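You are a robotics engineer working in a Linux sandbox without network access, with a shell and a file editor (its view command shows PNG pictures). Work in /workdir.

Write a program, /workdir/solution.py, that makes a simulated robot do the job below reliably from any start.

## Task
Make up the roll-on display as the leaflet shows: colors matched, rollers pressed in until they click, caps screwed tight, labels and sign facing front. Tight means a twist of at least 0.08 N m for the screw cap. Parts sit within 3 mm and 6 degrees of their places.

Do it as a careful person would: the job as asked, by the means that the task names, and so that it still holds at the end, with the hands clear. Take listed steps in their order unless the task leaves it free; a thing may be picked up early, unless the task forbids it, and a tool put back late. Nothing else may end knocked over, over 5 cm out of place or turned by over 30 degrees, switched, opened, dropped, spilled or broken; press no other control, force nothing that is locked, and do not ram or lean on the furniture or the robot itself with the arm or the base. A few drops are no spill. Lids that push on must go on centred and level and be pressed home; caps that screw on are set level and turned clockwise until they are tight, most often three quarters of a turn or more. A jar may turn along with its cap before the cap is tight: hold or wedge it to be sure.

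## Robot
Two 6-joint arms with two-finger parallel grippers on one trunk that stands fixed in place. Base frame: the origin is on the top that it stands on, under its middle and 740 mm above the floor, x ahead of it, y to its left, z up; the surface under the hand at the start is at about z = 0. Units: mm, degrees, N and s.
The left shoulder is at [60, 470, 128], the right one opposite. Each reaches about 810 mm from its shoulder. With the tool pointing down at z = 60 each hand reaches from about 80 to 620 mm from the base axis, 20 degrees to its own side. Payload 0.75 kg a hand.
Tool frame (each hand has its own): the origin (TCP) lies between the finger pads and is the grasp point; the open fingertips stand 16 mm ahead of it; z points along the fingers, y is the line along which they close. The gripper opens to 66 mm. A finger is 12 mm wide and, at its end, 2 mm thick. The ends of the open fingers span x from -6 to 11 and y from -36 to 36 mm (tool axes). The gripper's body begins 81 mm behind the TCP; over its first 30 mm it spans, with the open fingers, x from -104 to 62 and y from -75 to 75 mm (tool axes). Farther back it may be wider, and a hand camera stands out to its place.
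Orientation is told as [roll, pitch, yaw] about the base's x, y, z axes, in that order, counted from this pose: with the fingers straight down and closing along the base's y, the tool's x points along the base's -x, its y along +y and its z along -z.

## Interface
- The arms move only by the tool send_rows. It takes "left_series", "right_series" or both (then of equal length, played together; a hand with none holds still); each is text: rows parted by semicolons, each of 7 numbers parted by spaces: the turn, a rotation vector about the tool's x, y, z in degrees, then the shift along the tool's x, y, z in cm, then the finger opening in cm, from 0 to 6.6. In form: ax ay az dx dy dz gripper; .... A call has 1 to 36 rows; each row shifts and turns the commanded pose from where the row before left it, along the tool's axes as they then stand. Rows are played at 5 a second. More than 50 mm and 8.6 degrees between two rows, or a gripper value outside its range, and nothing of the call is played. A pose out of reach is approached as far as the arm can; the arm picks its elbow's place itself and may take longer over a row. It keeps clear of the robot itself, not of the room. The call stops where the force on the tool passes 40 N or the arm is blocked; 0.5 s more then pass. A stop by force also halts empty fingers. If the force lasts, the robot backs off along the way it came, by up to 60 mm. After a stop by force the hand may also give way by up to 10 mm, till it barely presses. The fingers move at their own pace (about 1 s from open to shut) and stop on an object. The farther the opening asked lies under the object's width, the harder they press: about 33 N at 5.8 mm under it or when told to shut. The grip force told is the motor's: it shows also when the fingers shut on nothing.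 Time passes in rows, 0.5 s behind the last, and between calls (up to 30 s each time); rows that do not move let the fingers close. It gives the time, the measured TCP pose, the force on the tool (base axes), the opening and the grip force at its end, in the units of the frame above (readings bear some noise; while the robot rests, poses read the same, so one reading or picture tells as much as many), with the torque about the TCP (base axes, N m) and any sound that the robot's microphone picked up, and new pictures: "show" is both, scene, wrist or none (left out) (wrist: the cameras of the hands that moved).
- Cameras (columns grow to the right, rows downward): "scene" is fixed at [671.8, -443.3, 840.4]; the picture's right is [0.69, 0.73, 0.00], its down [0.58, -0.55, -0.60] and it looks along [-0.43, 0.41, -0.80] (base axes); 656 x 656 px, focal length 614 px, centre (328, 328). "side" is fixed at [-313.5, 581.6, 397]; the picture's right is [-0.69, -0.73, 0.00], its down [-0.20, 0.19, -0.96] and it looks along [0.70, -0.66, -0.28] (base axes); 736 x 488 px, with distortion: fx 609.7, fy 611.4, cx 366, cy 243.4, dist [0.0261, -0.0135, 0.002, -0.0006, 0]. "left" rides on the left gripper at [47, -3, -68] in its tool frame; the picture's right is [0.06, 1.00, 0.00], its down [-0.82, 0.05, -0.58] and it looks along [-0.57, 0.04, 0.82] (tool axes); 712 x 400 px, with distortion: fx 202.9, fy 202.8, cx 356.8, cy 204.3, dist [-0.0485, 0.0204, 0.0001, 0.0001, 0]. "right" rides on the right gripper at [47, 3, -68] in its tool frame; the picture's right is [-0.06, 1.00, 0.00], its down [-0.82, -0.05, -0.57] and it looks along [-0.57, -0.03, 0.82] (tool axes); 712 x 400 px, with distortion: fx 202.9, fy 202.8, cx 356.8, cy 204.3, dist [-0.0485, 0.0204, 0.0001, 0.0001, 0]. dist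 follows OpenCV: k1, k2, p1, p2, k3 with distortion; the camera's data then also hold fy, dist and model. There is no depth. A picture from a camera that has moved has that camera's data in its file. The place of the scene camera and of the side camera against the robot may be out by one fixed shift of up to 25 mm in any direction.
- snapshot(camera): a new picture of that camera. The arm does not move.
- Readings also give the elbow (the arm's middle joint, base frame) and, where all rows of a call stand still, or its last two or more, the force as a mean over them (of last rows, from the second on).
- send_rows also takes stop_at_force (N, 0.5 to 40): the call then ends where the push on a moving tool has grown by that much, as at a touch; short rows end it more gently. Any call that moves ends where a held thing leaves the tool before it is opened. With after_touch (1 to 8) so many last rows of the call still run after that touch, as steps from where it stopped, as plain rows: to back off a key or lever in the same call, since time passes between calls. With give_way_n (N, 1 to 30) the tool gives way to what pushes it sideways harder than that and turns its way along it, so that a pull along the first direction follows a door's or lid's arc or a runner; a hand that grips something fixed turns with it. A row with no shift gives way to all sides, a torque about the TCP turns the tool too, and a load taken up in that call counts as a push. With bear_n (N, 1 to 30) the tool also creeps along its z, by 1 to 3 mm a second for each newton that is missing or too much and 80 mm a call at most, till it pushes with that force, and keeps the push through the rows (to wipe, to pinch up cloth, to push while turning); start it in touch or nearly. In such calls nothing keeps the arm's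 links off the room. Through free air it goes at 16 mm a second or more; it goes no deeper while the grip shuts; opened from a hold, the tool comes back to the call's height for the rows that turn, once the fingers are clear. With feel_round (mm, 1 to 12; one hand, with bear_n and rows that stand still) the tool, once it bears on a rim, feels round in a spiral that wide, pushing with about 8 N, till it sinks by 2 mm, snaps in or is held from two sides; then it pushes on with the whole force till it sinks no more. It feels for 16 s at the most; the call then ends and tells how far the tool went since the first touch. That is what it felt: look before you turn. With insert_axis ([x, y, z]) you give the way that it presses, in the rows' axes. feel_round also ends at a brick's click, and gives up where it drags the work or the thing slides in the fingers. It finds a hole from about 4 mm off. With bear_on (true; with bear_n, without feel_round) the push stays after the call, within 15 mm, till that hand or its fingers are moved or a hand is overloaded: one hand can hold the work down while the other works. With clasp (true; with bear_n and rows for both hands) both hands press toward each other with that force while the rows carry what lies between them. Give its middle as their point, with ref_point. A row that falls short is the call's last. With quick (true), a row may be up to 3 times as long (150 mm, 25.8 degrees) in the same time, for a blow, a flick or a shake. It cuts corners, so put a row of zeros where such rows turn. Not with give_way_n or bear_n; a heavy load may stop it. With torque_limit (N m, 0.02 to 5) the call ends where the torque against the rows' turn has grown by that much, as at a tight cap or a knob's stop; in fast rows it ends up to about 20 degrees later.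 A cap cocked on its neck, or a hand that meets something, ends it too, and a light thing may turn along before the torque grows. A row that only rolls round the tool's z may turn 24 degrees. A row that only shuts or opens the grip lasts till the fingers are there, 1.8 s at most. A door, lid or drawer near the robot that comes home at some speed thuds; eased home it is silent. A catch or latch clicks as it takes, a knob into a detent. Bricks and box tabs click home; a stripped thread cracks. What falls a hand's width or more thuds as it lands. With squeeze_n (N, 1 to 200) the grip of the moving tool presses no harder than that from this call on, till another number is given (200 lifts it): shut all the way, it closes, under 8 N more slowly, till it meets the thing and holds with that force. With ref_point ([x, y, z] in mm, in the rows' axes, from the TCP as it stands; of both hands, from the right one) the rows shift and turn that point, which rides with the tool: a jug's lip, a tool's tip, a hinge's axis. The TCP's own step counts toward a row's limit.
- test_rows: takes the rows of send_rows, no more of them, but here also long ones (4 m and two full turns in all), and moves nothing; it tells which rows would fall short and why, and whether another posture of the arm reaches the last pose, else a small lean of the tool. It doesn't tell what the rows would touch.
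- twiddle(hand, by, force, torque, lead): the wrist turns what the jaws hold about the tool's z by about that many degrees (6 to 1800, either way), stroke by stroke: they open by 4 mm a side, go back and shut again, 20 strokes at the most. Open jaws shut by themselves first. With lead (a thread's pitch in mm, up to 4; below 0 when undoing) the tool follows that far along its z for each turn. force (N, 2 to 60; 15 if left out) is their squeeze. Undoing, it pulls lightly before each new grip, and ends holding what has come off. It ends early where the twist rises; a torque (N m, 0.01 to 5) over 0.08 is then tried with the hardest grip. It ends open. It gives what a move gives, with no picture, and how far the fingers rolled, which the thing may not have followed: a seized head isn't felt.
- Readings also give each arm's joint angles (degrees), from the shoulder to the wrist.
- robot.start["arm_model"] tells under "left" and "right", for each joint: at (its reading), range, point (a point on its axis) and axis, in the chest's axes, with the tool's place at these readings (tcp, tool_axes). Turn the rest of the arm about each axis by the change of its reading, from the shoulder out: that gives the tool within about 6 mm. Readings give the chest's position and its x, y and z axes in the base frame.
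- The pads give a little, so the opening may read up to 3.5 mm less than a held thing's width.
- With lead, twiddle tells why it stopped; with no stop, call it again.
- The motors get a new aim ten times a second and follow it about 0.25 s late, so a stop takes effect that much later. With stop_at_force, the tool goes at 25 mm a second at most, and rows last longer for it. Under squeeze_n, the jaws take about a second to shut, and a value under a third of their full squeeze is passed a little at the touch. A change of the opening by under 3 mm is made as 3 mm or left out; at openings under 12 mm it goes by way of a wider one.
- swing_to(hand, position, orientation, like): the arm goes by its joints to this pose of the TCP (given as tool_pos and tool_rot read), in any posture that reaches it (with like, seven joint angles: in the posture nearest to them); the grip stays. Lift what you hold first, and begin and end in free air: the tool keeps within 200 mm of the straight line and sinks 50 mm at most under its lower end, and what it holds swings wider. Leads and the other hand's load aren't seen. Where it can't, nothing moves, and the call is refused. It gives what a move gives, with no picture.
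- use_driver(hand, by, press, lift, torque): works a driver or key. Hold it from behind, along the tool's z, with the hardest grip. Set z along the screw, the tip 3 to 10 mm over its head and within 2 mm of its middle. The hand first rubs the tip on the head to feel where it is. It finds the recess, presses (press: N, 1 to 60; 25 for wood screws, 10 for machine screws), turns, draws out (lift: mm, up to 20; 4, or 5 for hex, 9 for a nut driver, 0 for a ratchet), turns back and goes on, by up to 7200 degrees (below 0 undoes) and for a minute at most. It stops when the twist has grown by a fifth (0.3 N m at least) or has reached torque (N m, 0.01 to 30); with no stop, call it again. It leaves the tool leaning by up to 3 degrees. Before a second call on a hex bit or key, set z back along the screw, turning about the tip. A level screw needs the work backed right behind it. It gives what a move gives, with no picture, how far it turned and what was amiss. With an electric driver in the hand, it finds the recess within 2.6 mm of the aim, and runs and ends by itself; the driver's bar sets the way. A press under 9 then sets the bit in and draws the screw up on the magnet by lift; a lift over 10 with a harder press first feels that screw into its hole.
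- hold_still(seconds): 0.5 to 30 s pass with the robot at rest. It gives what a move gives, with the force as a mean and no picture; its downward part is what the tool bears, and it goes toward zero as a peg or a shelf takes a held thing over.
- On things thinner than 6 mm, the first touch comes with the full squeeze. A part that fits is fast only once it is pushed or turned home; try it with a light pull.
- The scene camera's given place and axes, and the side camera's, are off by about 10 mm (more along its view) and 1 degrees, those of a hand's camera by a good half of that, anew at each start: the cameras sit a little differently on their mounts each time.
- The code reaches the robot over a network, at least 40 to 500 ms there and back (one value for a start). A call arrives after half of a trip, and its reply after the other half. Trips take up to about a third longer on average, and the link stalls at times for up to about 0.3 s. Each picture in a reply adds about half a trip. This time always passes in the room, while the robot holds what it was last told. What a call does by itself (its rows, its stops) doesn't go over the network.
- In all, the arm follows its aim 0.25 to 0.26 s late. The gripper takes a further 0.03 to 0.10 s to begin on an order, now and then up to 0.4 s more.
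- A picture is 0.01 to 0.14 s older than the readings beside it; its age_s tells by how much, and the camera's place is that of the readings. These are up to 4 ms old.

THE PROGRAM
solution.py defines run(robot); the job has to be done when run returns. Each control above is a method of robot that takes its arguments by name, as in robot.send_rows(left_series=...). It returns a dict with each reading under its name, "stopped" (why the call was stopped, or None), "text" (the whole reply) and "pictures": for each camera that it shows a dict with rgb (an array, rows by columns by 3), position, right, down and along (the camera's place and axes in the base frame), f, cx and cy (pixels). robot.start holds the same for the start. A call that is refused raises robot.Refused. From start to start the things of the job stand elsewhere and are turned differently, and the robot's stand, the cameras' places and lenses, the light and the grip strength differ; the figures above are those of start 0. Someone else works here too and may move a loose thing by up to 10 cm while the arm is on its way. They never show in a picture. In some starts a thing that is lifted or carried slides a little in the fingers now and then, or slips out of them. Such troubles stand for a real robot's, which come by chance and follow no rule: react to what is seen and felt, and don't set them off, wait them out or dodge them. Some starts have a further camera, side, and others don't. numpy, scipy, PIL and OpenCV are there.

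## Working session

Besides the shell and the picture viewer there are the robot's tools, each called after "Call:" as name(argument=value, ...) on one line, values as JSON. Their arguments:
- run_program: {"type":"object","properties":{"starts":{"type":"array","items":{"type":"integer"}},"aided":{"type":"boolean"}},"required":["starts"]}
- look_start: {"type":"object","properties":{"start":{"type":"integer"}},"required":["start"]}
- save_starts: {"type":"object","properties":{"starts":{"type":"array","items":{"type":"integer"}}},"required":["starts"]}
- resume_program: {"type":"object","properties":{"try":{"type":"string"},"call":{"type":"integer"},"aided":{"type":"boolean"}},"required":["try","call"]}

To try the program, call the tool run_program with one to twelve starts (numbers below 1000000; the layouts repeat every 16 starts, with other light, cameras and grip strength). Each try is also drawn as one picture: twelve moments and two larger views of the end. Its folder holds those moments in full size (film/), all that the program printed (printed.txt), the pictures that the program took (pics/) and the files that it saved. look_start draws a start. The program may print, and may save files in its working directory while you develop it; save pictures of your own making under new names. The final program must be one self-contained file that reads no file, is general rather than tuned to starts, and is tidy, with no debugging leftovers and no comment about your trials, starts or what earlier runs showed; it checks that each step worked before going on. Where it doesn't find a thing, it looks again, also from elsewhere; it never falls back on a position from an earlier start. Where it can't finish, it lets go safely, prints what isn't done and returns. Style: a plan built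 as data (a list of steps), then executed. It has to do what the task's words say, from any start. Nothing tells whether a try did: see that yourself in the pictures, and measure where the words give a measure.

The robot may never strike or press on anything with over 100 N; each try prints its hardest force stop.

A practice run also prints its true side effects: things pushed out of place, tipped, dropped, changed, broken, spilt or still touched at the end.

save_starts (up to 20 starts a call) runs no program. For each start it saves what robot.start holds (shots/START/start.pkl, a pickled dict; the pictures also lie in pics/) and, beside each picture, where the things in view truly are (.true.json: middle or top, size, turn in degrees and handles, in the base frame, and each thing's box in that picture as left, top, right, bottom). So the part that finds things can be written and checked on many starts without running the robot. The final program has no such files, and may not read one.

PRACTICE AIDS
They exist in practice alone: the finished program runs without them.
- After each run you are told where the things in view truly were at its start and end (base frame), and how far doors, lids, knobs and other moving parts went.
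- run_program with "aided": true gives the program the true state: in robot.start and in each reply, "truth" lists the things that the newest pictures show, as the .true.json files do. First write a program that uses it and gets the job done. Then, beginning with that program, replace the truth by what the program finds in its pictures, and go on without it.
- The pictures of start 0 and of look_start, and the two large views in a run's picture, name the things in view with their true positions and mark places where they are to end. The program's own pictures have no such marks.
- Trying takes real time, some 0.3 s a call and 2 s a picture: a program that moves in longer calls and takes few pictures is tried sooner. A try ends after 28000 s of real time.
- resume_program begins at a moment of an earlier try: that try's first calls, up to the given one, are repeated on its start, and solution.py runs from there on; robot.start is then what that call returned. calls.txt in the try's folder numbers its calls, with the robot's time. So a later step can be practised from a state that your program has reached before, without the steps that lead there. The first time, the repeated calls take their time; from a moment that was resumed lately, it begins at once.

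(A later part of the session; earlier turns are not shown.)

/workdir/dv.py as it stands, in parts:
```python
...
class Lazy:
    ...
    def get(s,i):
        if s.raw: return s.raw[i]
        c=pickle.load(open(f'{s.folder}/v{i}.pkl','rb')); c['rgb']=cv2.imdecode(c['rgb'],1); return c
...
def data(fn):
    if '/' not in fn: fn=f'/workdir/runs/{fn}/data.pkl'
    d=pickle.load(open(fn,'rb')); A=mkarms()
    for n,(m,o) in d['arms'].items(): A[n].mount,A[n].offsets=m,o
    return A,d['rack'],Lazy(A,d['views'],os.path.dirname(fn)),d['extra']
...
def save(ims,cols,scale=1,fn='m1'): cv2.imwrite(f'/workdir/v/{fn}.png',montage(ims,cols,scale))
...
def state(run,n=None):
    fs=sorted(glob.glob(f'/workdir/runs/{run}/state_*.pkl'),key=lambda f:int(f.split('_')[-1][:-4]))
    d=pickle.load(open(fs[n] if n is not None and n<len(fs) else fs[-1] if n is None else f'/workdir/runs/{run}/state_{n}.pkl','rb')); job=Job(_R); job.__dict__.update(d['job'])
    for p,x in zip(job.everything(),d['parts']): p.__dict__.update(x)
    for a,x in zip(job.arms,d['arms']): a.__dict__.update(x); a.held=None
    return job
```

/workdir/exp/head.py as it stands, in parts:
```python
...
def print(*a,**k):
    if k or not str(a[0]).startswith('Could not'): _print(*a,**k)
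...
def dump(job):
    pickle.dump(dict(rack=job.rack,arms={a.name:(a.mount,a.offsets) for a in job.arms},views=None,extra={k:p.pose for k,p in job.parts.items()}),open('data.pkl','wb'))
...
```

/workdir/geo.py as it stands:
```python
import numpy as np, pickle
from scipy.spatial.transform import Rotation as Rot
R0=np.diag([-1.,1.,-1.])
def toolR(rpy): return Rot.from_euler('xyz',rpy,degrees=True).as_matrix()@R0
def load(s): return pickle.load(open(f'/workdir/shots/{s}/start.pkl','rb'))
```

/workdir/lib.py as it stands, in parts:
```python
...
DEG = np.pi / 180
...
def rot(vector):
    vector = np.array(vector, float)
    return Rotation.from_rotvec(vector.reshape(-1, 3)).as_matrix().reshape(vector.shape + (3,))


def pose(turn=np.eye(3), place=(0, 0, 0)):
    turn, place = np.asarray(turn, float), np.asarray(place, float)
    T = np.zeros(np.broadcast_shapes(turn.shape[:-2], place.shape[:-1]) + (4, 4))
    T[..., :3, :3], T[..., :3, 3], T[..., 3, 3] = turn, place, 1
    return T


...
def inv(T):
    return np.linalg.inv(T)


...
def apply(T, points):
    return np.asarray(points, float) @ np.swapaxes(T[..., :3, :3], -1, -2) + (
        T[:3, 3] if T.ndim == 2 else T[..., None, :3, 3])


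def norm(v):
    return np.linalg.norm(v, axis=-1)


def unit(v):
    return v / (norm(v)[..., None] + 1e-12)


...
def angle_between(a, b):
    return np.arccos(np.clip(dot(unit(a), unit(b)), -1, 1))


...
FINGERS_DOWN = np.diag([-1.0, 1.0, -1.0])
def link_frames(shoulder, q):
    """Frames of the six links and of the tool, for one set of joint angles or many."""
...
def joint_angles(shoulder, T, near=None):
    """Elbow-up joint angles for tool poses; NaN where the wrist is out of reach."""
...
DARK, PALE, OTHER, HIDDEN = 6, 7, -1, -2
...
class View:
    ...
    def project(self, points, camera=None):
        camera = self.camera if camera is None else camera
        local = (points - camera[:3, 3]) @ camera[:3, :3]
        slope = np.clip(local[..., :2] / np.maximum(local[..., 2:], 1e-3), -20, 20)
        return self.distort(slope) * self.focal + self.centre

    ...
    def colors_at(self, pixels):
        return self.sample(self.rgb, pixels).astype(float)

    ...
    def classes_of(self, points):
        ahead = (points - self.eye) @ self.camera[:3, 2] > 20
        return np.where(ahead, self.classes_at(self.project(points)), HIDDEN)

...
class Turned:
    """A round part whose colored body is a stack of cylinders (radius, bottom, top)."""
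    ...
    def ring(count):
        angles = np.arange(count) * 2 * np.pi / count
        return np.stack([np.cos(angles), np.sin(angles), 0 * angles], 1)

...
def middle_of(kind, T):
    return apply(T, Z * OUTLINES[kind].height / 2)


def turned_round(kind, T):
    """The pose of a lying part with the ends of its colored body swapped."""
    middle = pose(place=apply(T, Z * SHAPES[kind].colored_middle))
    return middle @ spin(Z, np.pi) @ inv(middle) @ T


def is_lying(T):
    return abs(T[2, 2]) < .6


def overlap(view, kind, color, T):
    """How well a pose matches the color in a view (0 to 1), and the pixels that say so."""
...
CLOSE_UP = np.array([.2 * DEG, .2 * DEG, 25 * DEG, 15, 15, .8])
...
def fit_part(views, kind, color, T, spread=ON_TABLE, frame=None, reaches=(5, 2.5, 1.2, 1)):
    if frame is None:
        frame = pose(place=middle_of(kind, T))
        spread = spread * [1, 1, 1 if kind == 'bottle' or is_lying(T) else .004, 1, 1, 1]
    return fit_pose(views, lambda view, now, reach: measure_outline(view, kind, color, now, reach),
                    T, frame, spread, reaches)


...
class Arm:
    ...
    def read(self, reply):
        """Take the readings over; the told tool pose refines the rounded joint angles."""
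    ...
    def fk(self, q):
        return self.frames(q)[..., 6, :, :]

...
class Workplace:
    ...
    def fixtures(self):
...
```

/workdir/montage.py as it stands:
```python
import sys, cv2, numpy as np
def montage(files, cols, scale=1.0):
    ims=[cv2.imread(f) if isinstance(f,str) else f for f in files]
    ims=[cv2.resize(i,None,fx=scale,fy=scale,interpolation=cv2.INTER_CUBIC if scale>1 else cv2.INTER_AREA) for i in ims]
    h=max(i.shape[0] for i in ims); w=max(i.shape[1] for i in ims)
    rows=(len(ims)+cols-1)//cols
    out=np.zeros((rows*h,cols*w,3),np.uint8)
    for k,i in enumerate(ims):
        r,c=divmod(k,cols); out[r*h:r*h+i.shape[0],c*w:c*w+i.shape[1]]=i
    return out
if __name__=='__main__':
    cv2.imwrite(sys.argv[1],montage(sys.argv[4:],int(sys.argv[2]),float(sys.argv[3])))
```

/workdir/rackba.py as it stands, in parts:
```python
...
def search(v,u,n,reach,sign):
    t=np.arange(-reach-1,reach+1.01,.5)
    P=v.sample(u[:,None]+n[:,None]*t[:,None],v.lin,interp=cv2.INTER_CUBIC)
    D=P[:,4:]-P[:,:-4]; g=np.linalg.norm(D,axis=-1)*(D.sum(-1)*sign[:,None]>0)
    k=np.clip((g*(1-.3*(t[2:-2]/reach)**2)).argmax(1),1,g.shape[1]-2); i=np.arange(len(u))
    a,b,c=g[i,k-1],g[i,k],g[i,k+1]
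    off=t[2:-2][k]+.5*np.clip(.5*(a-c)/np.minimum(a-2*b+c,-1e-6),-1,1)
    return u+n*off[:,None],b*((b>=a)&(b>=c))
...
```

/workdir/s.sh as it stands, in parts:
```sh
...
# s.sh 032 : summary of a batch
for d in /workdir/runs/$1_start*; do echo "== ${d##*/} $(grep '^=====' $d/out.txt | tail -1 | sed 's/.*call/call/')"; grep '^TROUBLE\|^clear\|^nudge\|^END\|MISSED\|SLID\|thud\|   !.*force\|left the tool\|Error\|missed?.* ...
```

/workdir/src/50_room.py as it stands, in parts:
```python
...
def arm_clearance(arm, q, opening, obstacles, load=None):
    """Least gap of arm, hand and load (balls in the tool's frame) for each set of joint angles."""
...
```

```bash
cd /workdir && cat > t1.py <<'EOF'
from dv import *
import re
ims=[]
for run,name,c in (('032_start0','mint',4),('032_start3','mint',4),('032_start11','mint',4),('032_start11','lemon',3)):
    L=open(f'runs/{run}/out.txt').read().split('\n'); k=next(i for i,l in enumerate(L) if f'which way the {name} cap' in l)
    j=max(i for i in range(k) if L[i].startswith('locate')); idx=[int(l.split()[1]) for l in L[j-3:k] if l.startswith('   pic')][-7:]
    m=np.array([float(x) for x in re.search(r'array\(\[(.*?)\]',L[j]).group(1).split(',')])
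    print(run,m,[l[4:] for l in L[j:k] if l.startswith('end')])
    A,rack,V,extra=data(run)
    for i in idx:
        v=V[i]; p=v.project(m[None])[0].astype(int); r=int(26*203/norm(v.eye-m)); im=cv2.copyMakeBorder(v.rgb[...,::-1],60,60,60,60,0)[p[1]+60-r:p[1]+60+r,p[0]+60-r:p[0]+60+r]
        im=cv2.resize(im,(150,150),interpolation=cv2.INTER_CUBIC); cv2.putText(im,f'{i} {norm(v.eye-m):.0f} {angle_between(v.eye-m,Z)/DEG:.0f}',(2,12),0,.4,(255,255,255)); ims.append(im)
save(ims,7)
EOF
timeout 200 python3 t1.py
```

```text
032_start0 [ 189.8 -283.3   13.4] ['0.0', '0.0', '0.0', '0.0', '0.0', '0.0']
032_start3 [ 377.7 -343.7   13. ] ['0.0', '0.0', '0.0', '0.0', '0.0', '0.0']
032_start11 [ 410.2 -320.5   13.5] ['0.0', '0.0', '0.0', '0.0', '0.0', '0.0']
032_start11 [ 379.  -491.1   13.2] ['0.0', '0.0', '0.0', '0.0', '0.0', '0.0']
```

View /workdir/v/m1.png

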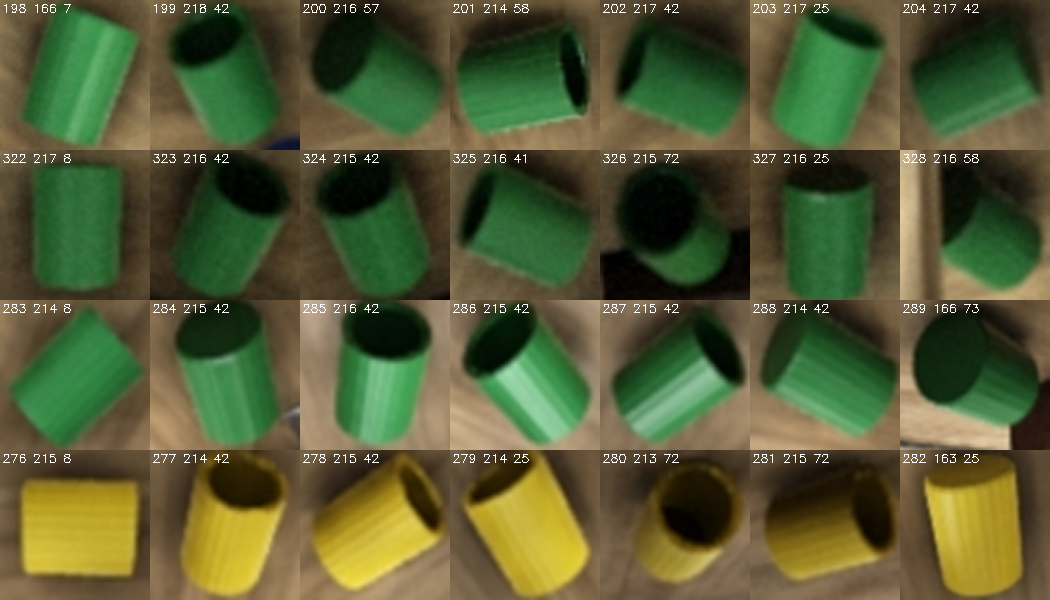

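```bash
cd /workdir && cat > t4.py <<'EOF'
from dv import *
import lib
lib.note=lambda *a:None
R=[]
for s in (0,2,3,8,9,11):
    run=f'032_start{s}'; job=state(run,0); A,rack,V,extra=data(run); n=len(glob.glob(f'runs/{run}/v*.pkl'))
    caps=[p for p in job.parts.values() if p.kind=='cap' and p.pose is not None and is_lying(p.pose)]
    for i in range(n):
        c=V.get(i); a=A[c['arm']]; eye=(a.fk(c['q'])@a.mount)[:3,3]
        near=[p for p in caps if norm(eye-p.middle)<240 and abs(unit(eye-p.middle)@p.pose[:3,2])>.4]
        if not near: continue
        v=V[i]
        for p in near:
            T,cnt=fit_part([v],'cap',p.color,p.pose,CLOSE_UP)
            if cnt<14 or overlap(v,'cap',p.color,T)[0]<.45 or norm(middle_of('cap',T)-p.middle)>9: continue
            end=int(apply(inv(T),v.eye)[2]>17)
            if end: T=turned_round('cap',T)
            e=unit(apply(inv(T),v.eye))
            if e[2]>-.35: continue
            disc=apply(T,np.vstack([Turned.ring(16)*r for r in (2,5,7.5)])); rim=apply(T,Turned.ring(24)*12)
            if (v.classes_of(disc)==HIDDEN).any(): continue
            up=unit(apply(inv(T),T[:3,3]+Z)*[1,1,0]); side=apply(T,[13.5*rot(Z*a)@up+Z*z for a in (-.5,0,.5) for z in (6,12,18,24)])
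            val=lambda P:v.colors_at(v.project(P)).max(1)
            m=apply(T,Z*6); q=v.project(m[None])[0].astype(int); r=int(22*203/norm(v.eye-m)); im=cv2.copyMakeBorder(v.rgb[...,::-1],90,90,90,90,0)[q[1]+90-r:q[1]+90+r,q[0]+90-r:q[0]+90+r]
            R.append(dict(s=s,c=p.color,end=end,i=i,d=norm(v.eye-m),e=-e[2],disc=val(disc),rim=val(rim),side=val(side),im=cv2.resize(im,(80,80),interpolation=cv2.INTER_CUBIC)))
pickle.dump(R,open('ends.pkl','wb')); print(len(R))
import collections
G=collections.defaultdict(list)
for r in R: G[r['s'],r['c'],r['end']].append(r)
ims=[]
for k in sorted(G):
    g=sorted(G[k],key=lambda r:r['d']/r['e'])[:5]
    print(k,' '.join(f"{np.percentile(r['disc'],25)/np.median(r['side']):.2f}/{np.percentile(r['disc'],25)/np.median(r['rim']):.2f}/{np.percentile(r['disc'],10)/np.percentile(r['disc'],90):.2f}" for r in g))
    im=g[0]['im'].copy(); cv2.putText(im,'%d %d %d'%k,(2,12),0,.4,(255,255,255)); ims.append(im)
save(ims,12)
EOF
timeout 500 python3 t4.py
```

```text
97
(0, 4, 0) 0.29/0.83/0.82 0.24/0.66/0.81 0.26/0.64/0.80 0.24/0.64/0.76 0.18/0.49/0.73
(0, 4, 1) 0.11/0.26/0.46 0.10/0.24/0.48 0.12/0.27/0.48
(2, 4, 0) 0.31/0.76/0.83 0.44/0.81/0.84 0.43/0.82/0.85
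(2, 4, 1) 0.05/0.20/0.36 0.04/0.13/0.45 0.04/0.17/0.38 0.06/0.24/0.40
(3, 1, 0) 0.31/0.45/0.57
(3, 2, 1) 0.18/0.42/0.61
(3, 4, 0) 0.13/0.18/0.15 0.10/0.14/0.15 0.15/0.19/0.14 0.11/0.15/0.16 0.13/0.18/0.14
(3, 4, 1) 0.05/0.12/0.35 0.05/0.14/0.23 0.04/0.10/0.22 0.03/0.06/0.13 0.04/0.11/0.29
(9, 2, 0) 0.39/1.00/0.82 0.40/0.88/0.83
(9, 3, 0) 0.23/0.41/0.78
(11, 1, 0) 0.57/0.96/0.83
(11, 4, 0) 0.19/0.66/0.78 0.20/0.63/0.82 0.20/0.68/0.82 0.20/0.67/0.82 0.20/0.73/0.81
(11, 4, 1) 0.10/0.35/0.55 0.10/0.33/0.63 0.10/0.32/0.66 0.10/0.31/0.58 0.10/0.30/0.59
```

View /workdir/v/m1.png

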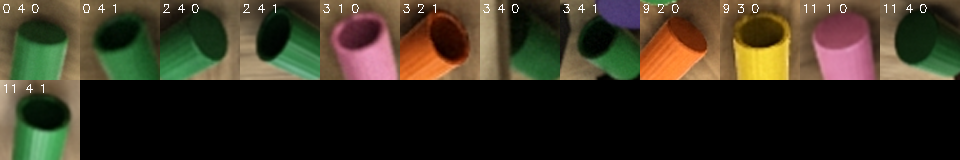

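```bash
cd /workdir && F='s/np.float64//g; s/array//g; s/np\.//g; s/  */ /g'; grep -B5 -m1 'TROUBLE screw on the mint cap | the right arm was' runs/032_start0/out.txt | sed "$F" | cut -c1-260 | tail -4; n=$(grep -m1 '!.*blocked' runs/032_start0/out.txt | awk '{print $2}'); sed -n "$((n-2)),$((n+1))p" runs/032_start0/log.txt | cut -c1-130; echo == 11; grep -B22 -m1 'juniper bottle is not where' runs/032_start11/out.txt | grep -v 'missed?.*False' | sed "$F" | cut -c1-150 | tail -14; echo == 9; grep -B8 -m1 'rose plug is not where' runs/032_start9/out.txt | grep -v 'missed?.*False' | sed "$F" | cut -c1-150; grep -B12 -m1 'grip on the orange plug' runs/032_start9/out.txt | grep -v 'missed?.*False\|refit' | sed "$F" | cut -c1-150
```

```text
 pic 220 call 1184
TROUBLE screw on the mint cap | it is not clear which way the mint cap faces
 ! 1187 send_rows {'stopped in row 6 (right hand)': 'the arm was blocked (upper arm on something outside); the commanded pose is now the measured one'} stopped in row 6 (right hand): the arm was blocked (upper arm on something outside); the commanded pose is n
TROUBLE screw on the mint cap | the right arm was stopped: stopped in row 6 (right hand): the arm was blocked (upper arm on something outside); the commanded pose is now the measured one
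1185 hold_still right 2183.2 rows 1 [180.5, -357.5, 139.4] [-0.2, -28.9, 82.3] F [1.4, 0.3, -0.3] o 66.0 0.1
1186 hold_still right 2184.4 rows 1 [180.4, -357.5, 139.3] [-0.2, -28.9, 82.3] F [0.3, -0.6, 0.6] o 66.0 0.0
1187 send_rows right 2188.2 rows 10 [192.4, -344.8, 135.3] [8.7, -15.5, 72.5] F [2.7, 1.5, -0.5] o 66.0 0.0
1188 hold_still right 2189.5 rows 1 [192.4, -345.2, 135.2] [8.7, -15.6, 72.5] F [0.7, 1.5, 0.7] o 66.0 0.0
== 11
find juniper bottle 0.59 (([194. , -0.1, 38.2]), False_)
 pic 138 call 518
locate juniper bottle [((0.47), ([198.9, -1.3, 38.6]), False_)]
 pic 139 call 520
 pic 140 call 523
find juniper bottle 0.7 (([197. , -0.8, 38. ]), False_)
 pic 141 call 525
locate juniper bottle []
 pic 142 call 528
 pic 143 call 531
find juniper bottle 0.71 (([197. , -0.9, 38. ]), False_)
 pic 144 call 533
locate juniper bottle []
TROUBLE stand the juniper bottle in its pocket | the juniper bottle is not where it seemed to be
== 9
 pic 163 call 658
 pic 164 call 661
 pic 165 call 664
 pic 166 call 667
 pic 167 call 670
find rose plug 0.55 (([201.8, -62.7, 13.9]), False_)
 pic 168 call 673
locate rose plug []
TROUBLE press in the rose roller | the rose plug is not where it seemed to be
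locate orange plug [((0.7), ([479.2, 9. , 8.9]), True_), ((0.69), ([479.2, 8.5, 8.7]), True_)]
end -1.06
plan orange plug right relay 8.6 grip 46 tilts [16, 16] [193.3 48.3 10.1]
 pic 34 call 105
 hover end 0.7
 hover [-0. 0. -3.] [ 0.7 3.5 -0.3]
 pic 35 call 108
 hover [-0. 0. 17.1] [ 1.6 -1.3 -0.5]
 at [-0.5 -0.5 -0.1] [-2.4 3.1 5.9] 25.701250865153966
 shut 0.0 23.9
TROUBLE move the orange plug out of the way | the grip on the orange plug is not right
```

```bash
cd /workdir && cat > t1.py <<'EOF'
from dv import *
import re
job=state('032_start0'); a=job.arms[1]
L=open('runs/032_start0/log.txt').read().split('\n')
for l in open('runs/032_start0/out.txt'):
    if l.startswith('   !') and 'blocked' in l:
        n=int(l.split()[1]); x=[np.array(eval(s)) for s in re.findall(r'\[.*?\]',L[n-1])]
        T=pose(Rotation.from_euler('xyz',x[1],degrees=True).as_matrix()@FINGERS_DOWN,x[0])
        q=joint_angles(a.shoulder,T); F=link_frames(a.shoulder,q); print(n,q/DEG,'elbow',F[2,:3,3],'bend',apply(F[1],Z*300),x[0],x[2],arm_clearance(a,q,66,job.fixtures()))
ims=[]
for run,i,m in (('032_start11',138,(197,-1,38)),('032_start11',141,(197,-1,38)),('032_start11',140,(197,-1,38)),('032_start9',168,(202,-63,14)),('032_start9',167,(202,-63,14)),('032_start9',33,(479,9,9)),('032_start9',34,(479,9,9)),('032_start9',35,(479,9,9))):
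    A,rack,V,extra=data(run); v=V[i]; m=np.array(m,float); p=v.project(m[None])[0].astype(int); r=int(55*203/norm(v.eye-m))
    im=np.ascontiguousarray(v.rgb[...,::-1]); mk=im.copy(); mk[v.classes=={197:5,202:1,479:2}[m[0]]]=(0,255,0)
    for a in (im,mk):
        c=cv2.resize(cv2.copyMakeBorder(a,200,200,200,200,0)[p[1]+200-r:p[1]+200+r,p[0]+200-r:p[0]+200+r],(190,190),interpolation=cv2.INTER_CUBIC); cv2.putText(c,f'{i} {norm(v.eye-m):.0f} {angle_between(v.eye-m,Z)/DEG:.0f}',(2,12),0,.4,(255,255,255)); ims.append(c)
save(ims,6)
EOF
timeout 200 python3 t1.py
```

```text
1187 [ 24.35 -36.33 141.68  18.27  71.74 -54.66] elbow [ -58.21 -523.51  404.96] bend [-101.92 -543.29  369.68] [ 192.4 -344.8  135.3] [ 2.7  1.5 -0.5] 11.972002861169926
1191 [ 25.78 -34.51 140.56  16.77  71.34 -50.72] elbow [ -48.86 -522.59  408.95] bend [ -93.05 -543.93  375.21] [ 197.2 -343.1  134.2] [1.4 2.3 0.2] 11.294825506461052
1195 [ 27.61 -32.66 139.68  15.32  70.9  -46.69] elbow [ -39.05 -521.81  412.69] bend [ -83.48 -545.04  380.55] [ 200.2 -340.4  131.7] [2.2 2.1 0.2] 10.136070580280943Traceback (most recent call last):
  File "/workdir/t1.py", line 15, in <module>
    c=cv2.resize(cv2.copyMakeBorder(a,200,200,200,200,0)[p[1]+200-r:p[1]+200+r,p[0]+200-r:p[0]+200+r],(190,190),interpolation=cv2.INTER_CUBIC); cv2.putText(c,f'{i} {norm(v.eye-m):.0f} {angle_between(v.eye-m,Z)/DEG:.0f}',(2,12),0,.4,(255,255,255)); ims.append(c)
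cv2.error: OpenCV(4.12.0) /io/opencv/modules/imgproc/src/resize.cpp:4208: error: (-215:Assertion failed) !ssize.empty() in function 'resize'
```

View /workdir/v/m1.png

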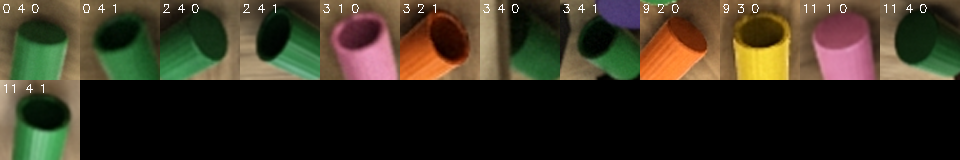

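```bash
cd /workdir && ls && wc -l src/*.py && cat build.py ed.py s.sh o.sh
```

```text
__pycache__
boxcal.py
build.py
c1.py
c2.py
c3.pkl
c3.py
c4.py
c5.out
c5.py
cal0.pkl
cal1.pkl
dev.py
dv.py
ed.py
ends.pkl
exp
geo.py
k1.py
k2.py
k3.py
k4.py
k5.pkl
k5.py
k6.py
k7.py
kin0.py
lib.py
montage.py
o.sh
off.py
p1.py
pics
probeS.pkl
rackba.pkl
rackba.py
rect.py
runs
s.sh
shots
solution.py
src
start0
t1.py
t2.py
t3.py
t4.py
t5.py
t6.py
t7.py
t8.py
t9.py
v
vis0.py
   165 src/10_base.py
   311 src/20_view.py
   322 src/30_parts.py
   126 src/35_fixtures.py
   161 src/40_arm.py
    94 src/50_room.py
   352 src/60_scene.py
   521 src/70_handling.py
   348 src/80_job.py
  2400 total
import sys,glob
src=''.join(open(f).read() for f in sorted(glob.glob('/workdir/src/*.py')))
open('/workdir/lib.py','w').write(src+'\n\ndef note(*a): print(*a)\n')
if len(sys.argv)==1: src=''.join(l for l in src.splitlines(True) if not l.rstrip().endswith('#D'))
for f in sys.argv[1:]: src+='\n\n'+open(f).read()
open('/workdir/solution.py','w').write(src.rstrip()+'\n')
def sub(p,a,b):
    p='/workdir/src/'+p if '/' not in p else p
    s=open(p).read(); assert s.count(a)>=1,(p,a); open(p,'w').write(s.replace(a,b,1))
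def between(p,a,b,new):
    p='/workdir/src/'+p if '/' not in p else p
    s=open(p).read(); i=s.index(a); j=s.index(b,i) if b else len(s); open(p,'w').write(s[:i]+new+s[j:])
#!/bin/bash
# s.sh 032 : summary of a batch
for d in /workdir/runs/$1_start*; do echo "== ${d##*/} $(grep '^=====' $d/out.txt | tail -1 | sed 's/.*call/call/')"; grep '^TROUBLE\|^clear\|^nudge\|^END\|MISSED\|SLID\|thud\|   !.*force\|left the tool\|Error\|missed?.*True' $d/out.txt | sed 's/np.float64//g; s/array//g; s/np\.//g; s/  */ /g; s/SLID.*/SLID/' | cut -c1-${2:-130} | awk '{c[$0]++; if(c[$0]==1) o[n++]=$0} END{for(i=0;i<n;i++) print c[o[i]], o[i]}'; done
#!/bin/bash
# o.sh run [grep -v pattern]
d=$(ls -d /workdir/runs/$1* | tail -1)
grep -v "${2:- pic \|refit\|hover\| at \|shut}" $d/out.txt | sed 's/np.float64//g; s/array//g; s/np\.//g; s/  */ /g' | cut -c1-${3:-170}
```

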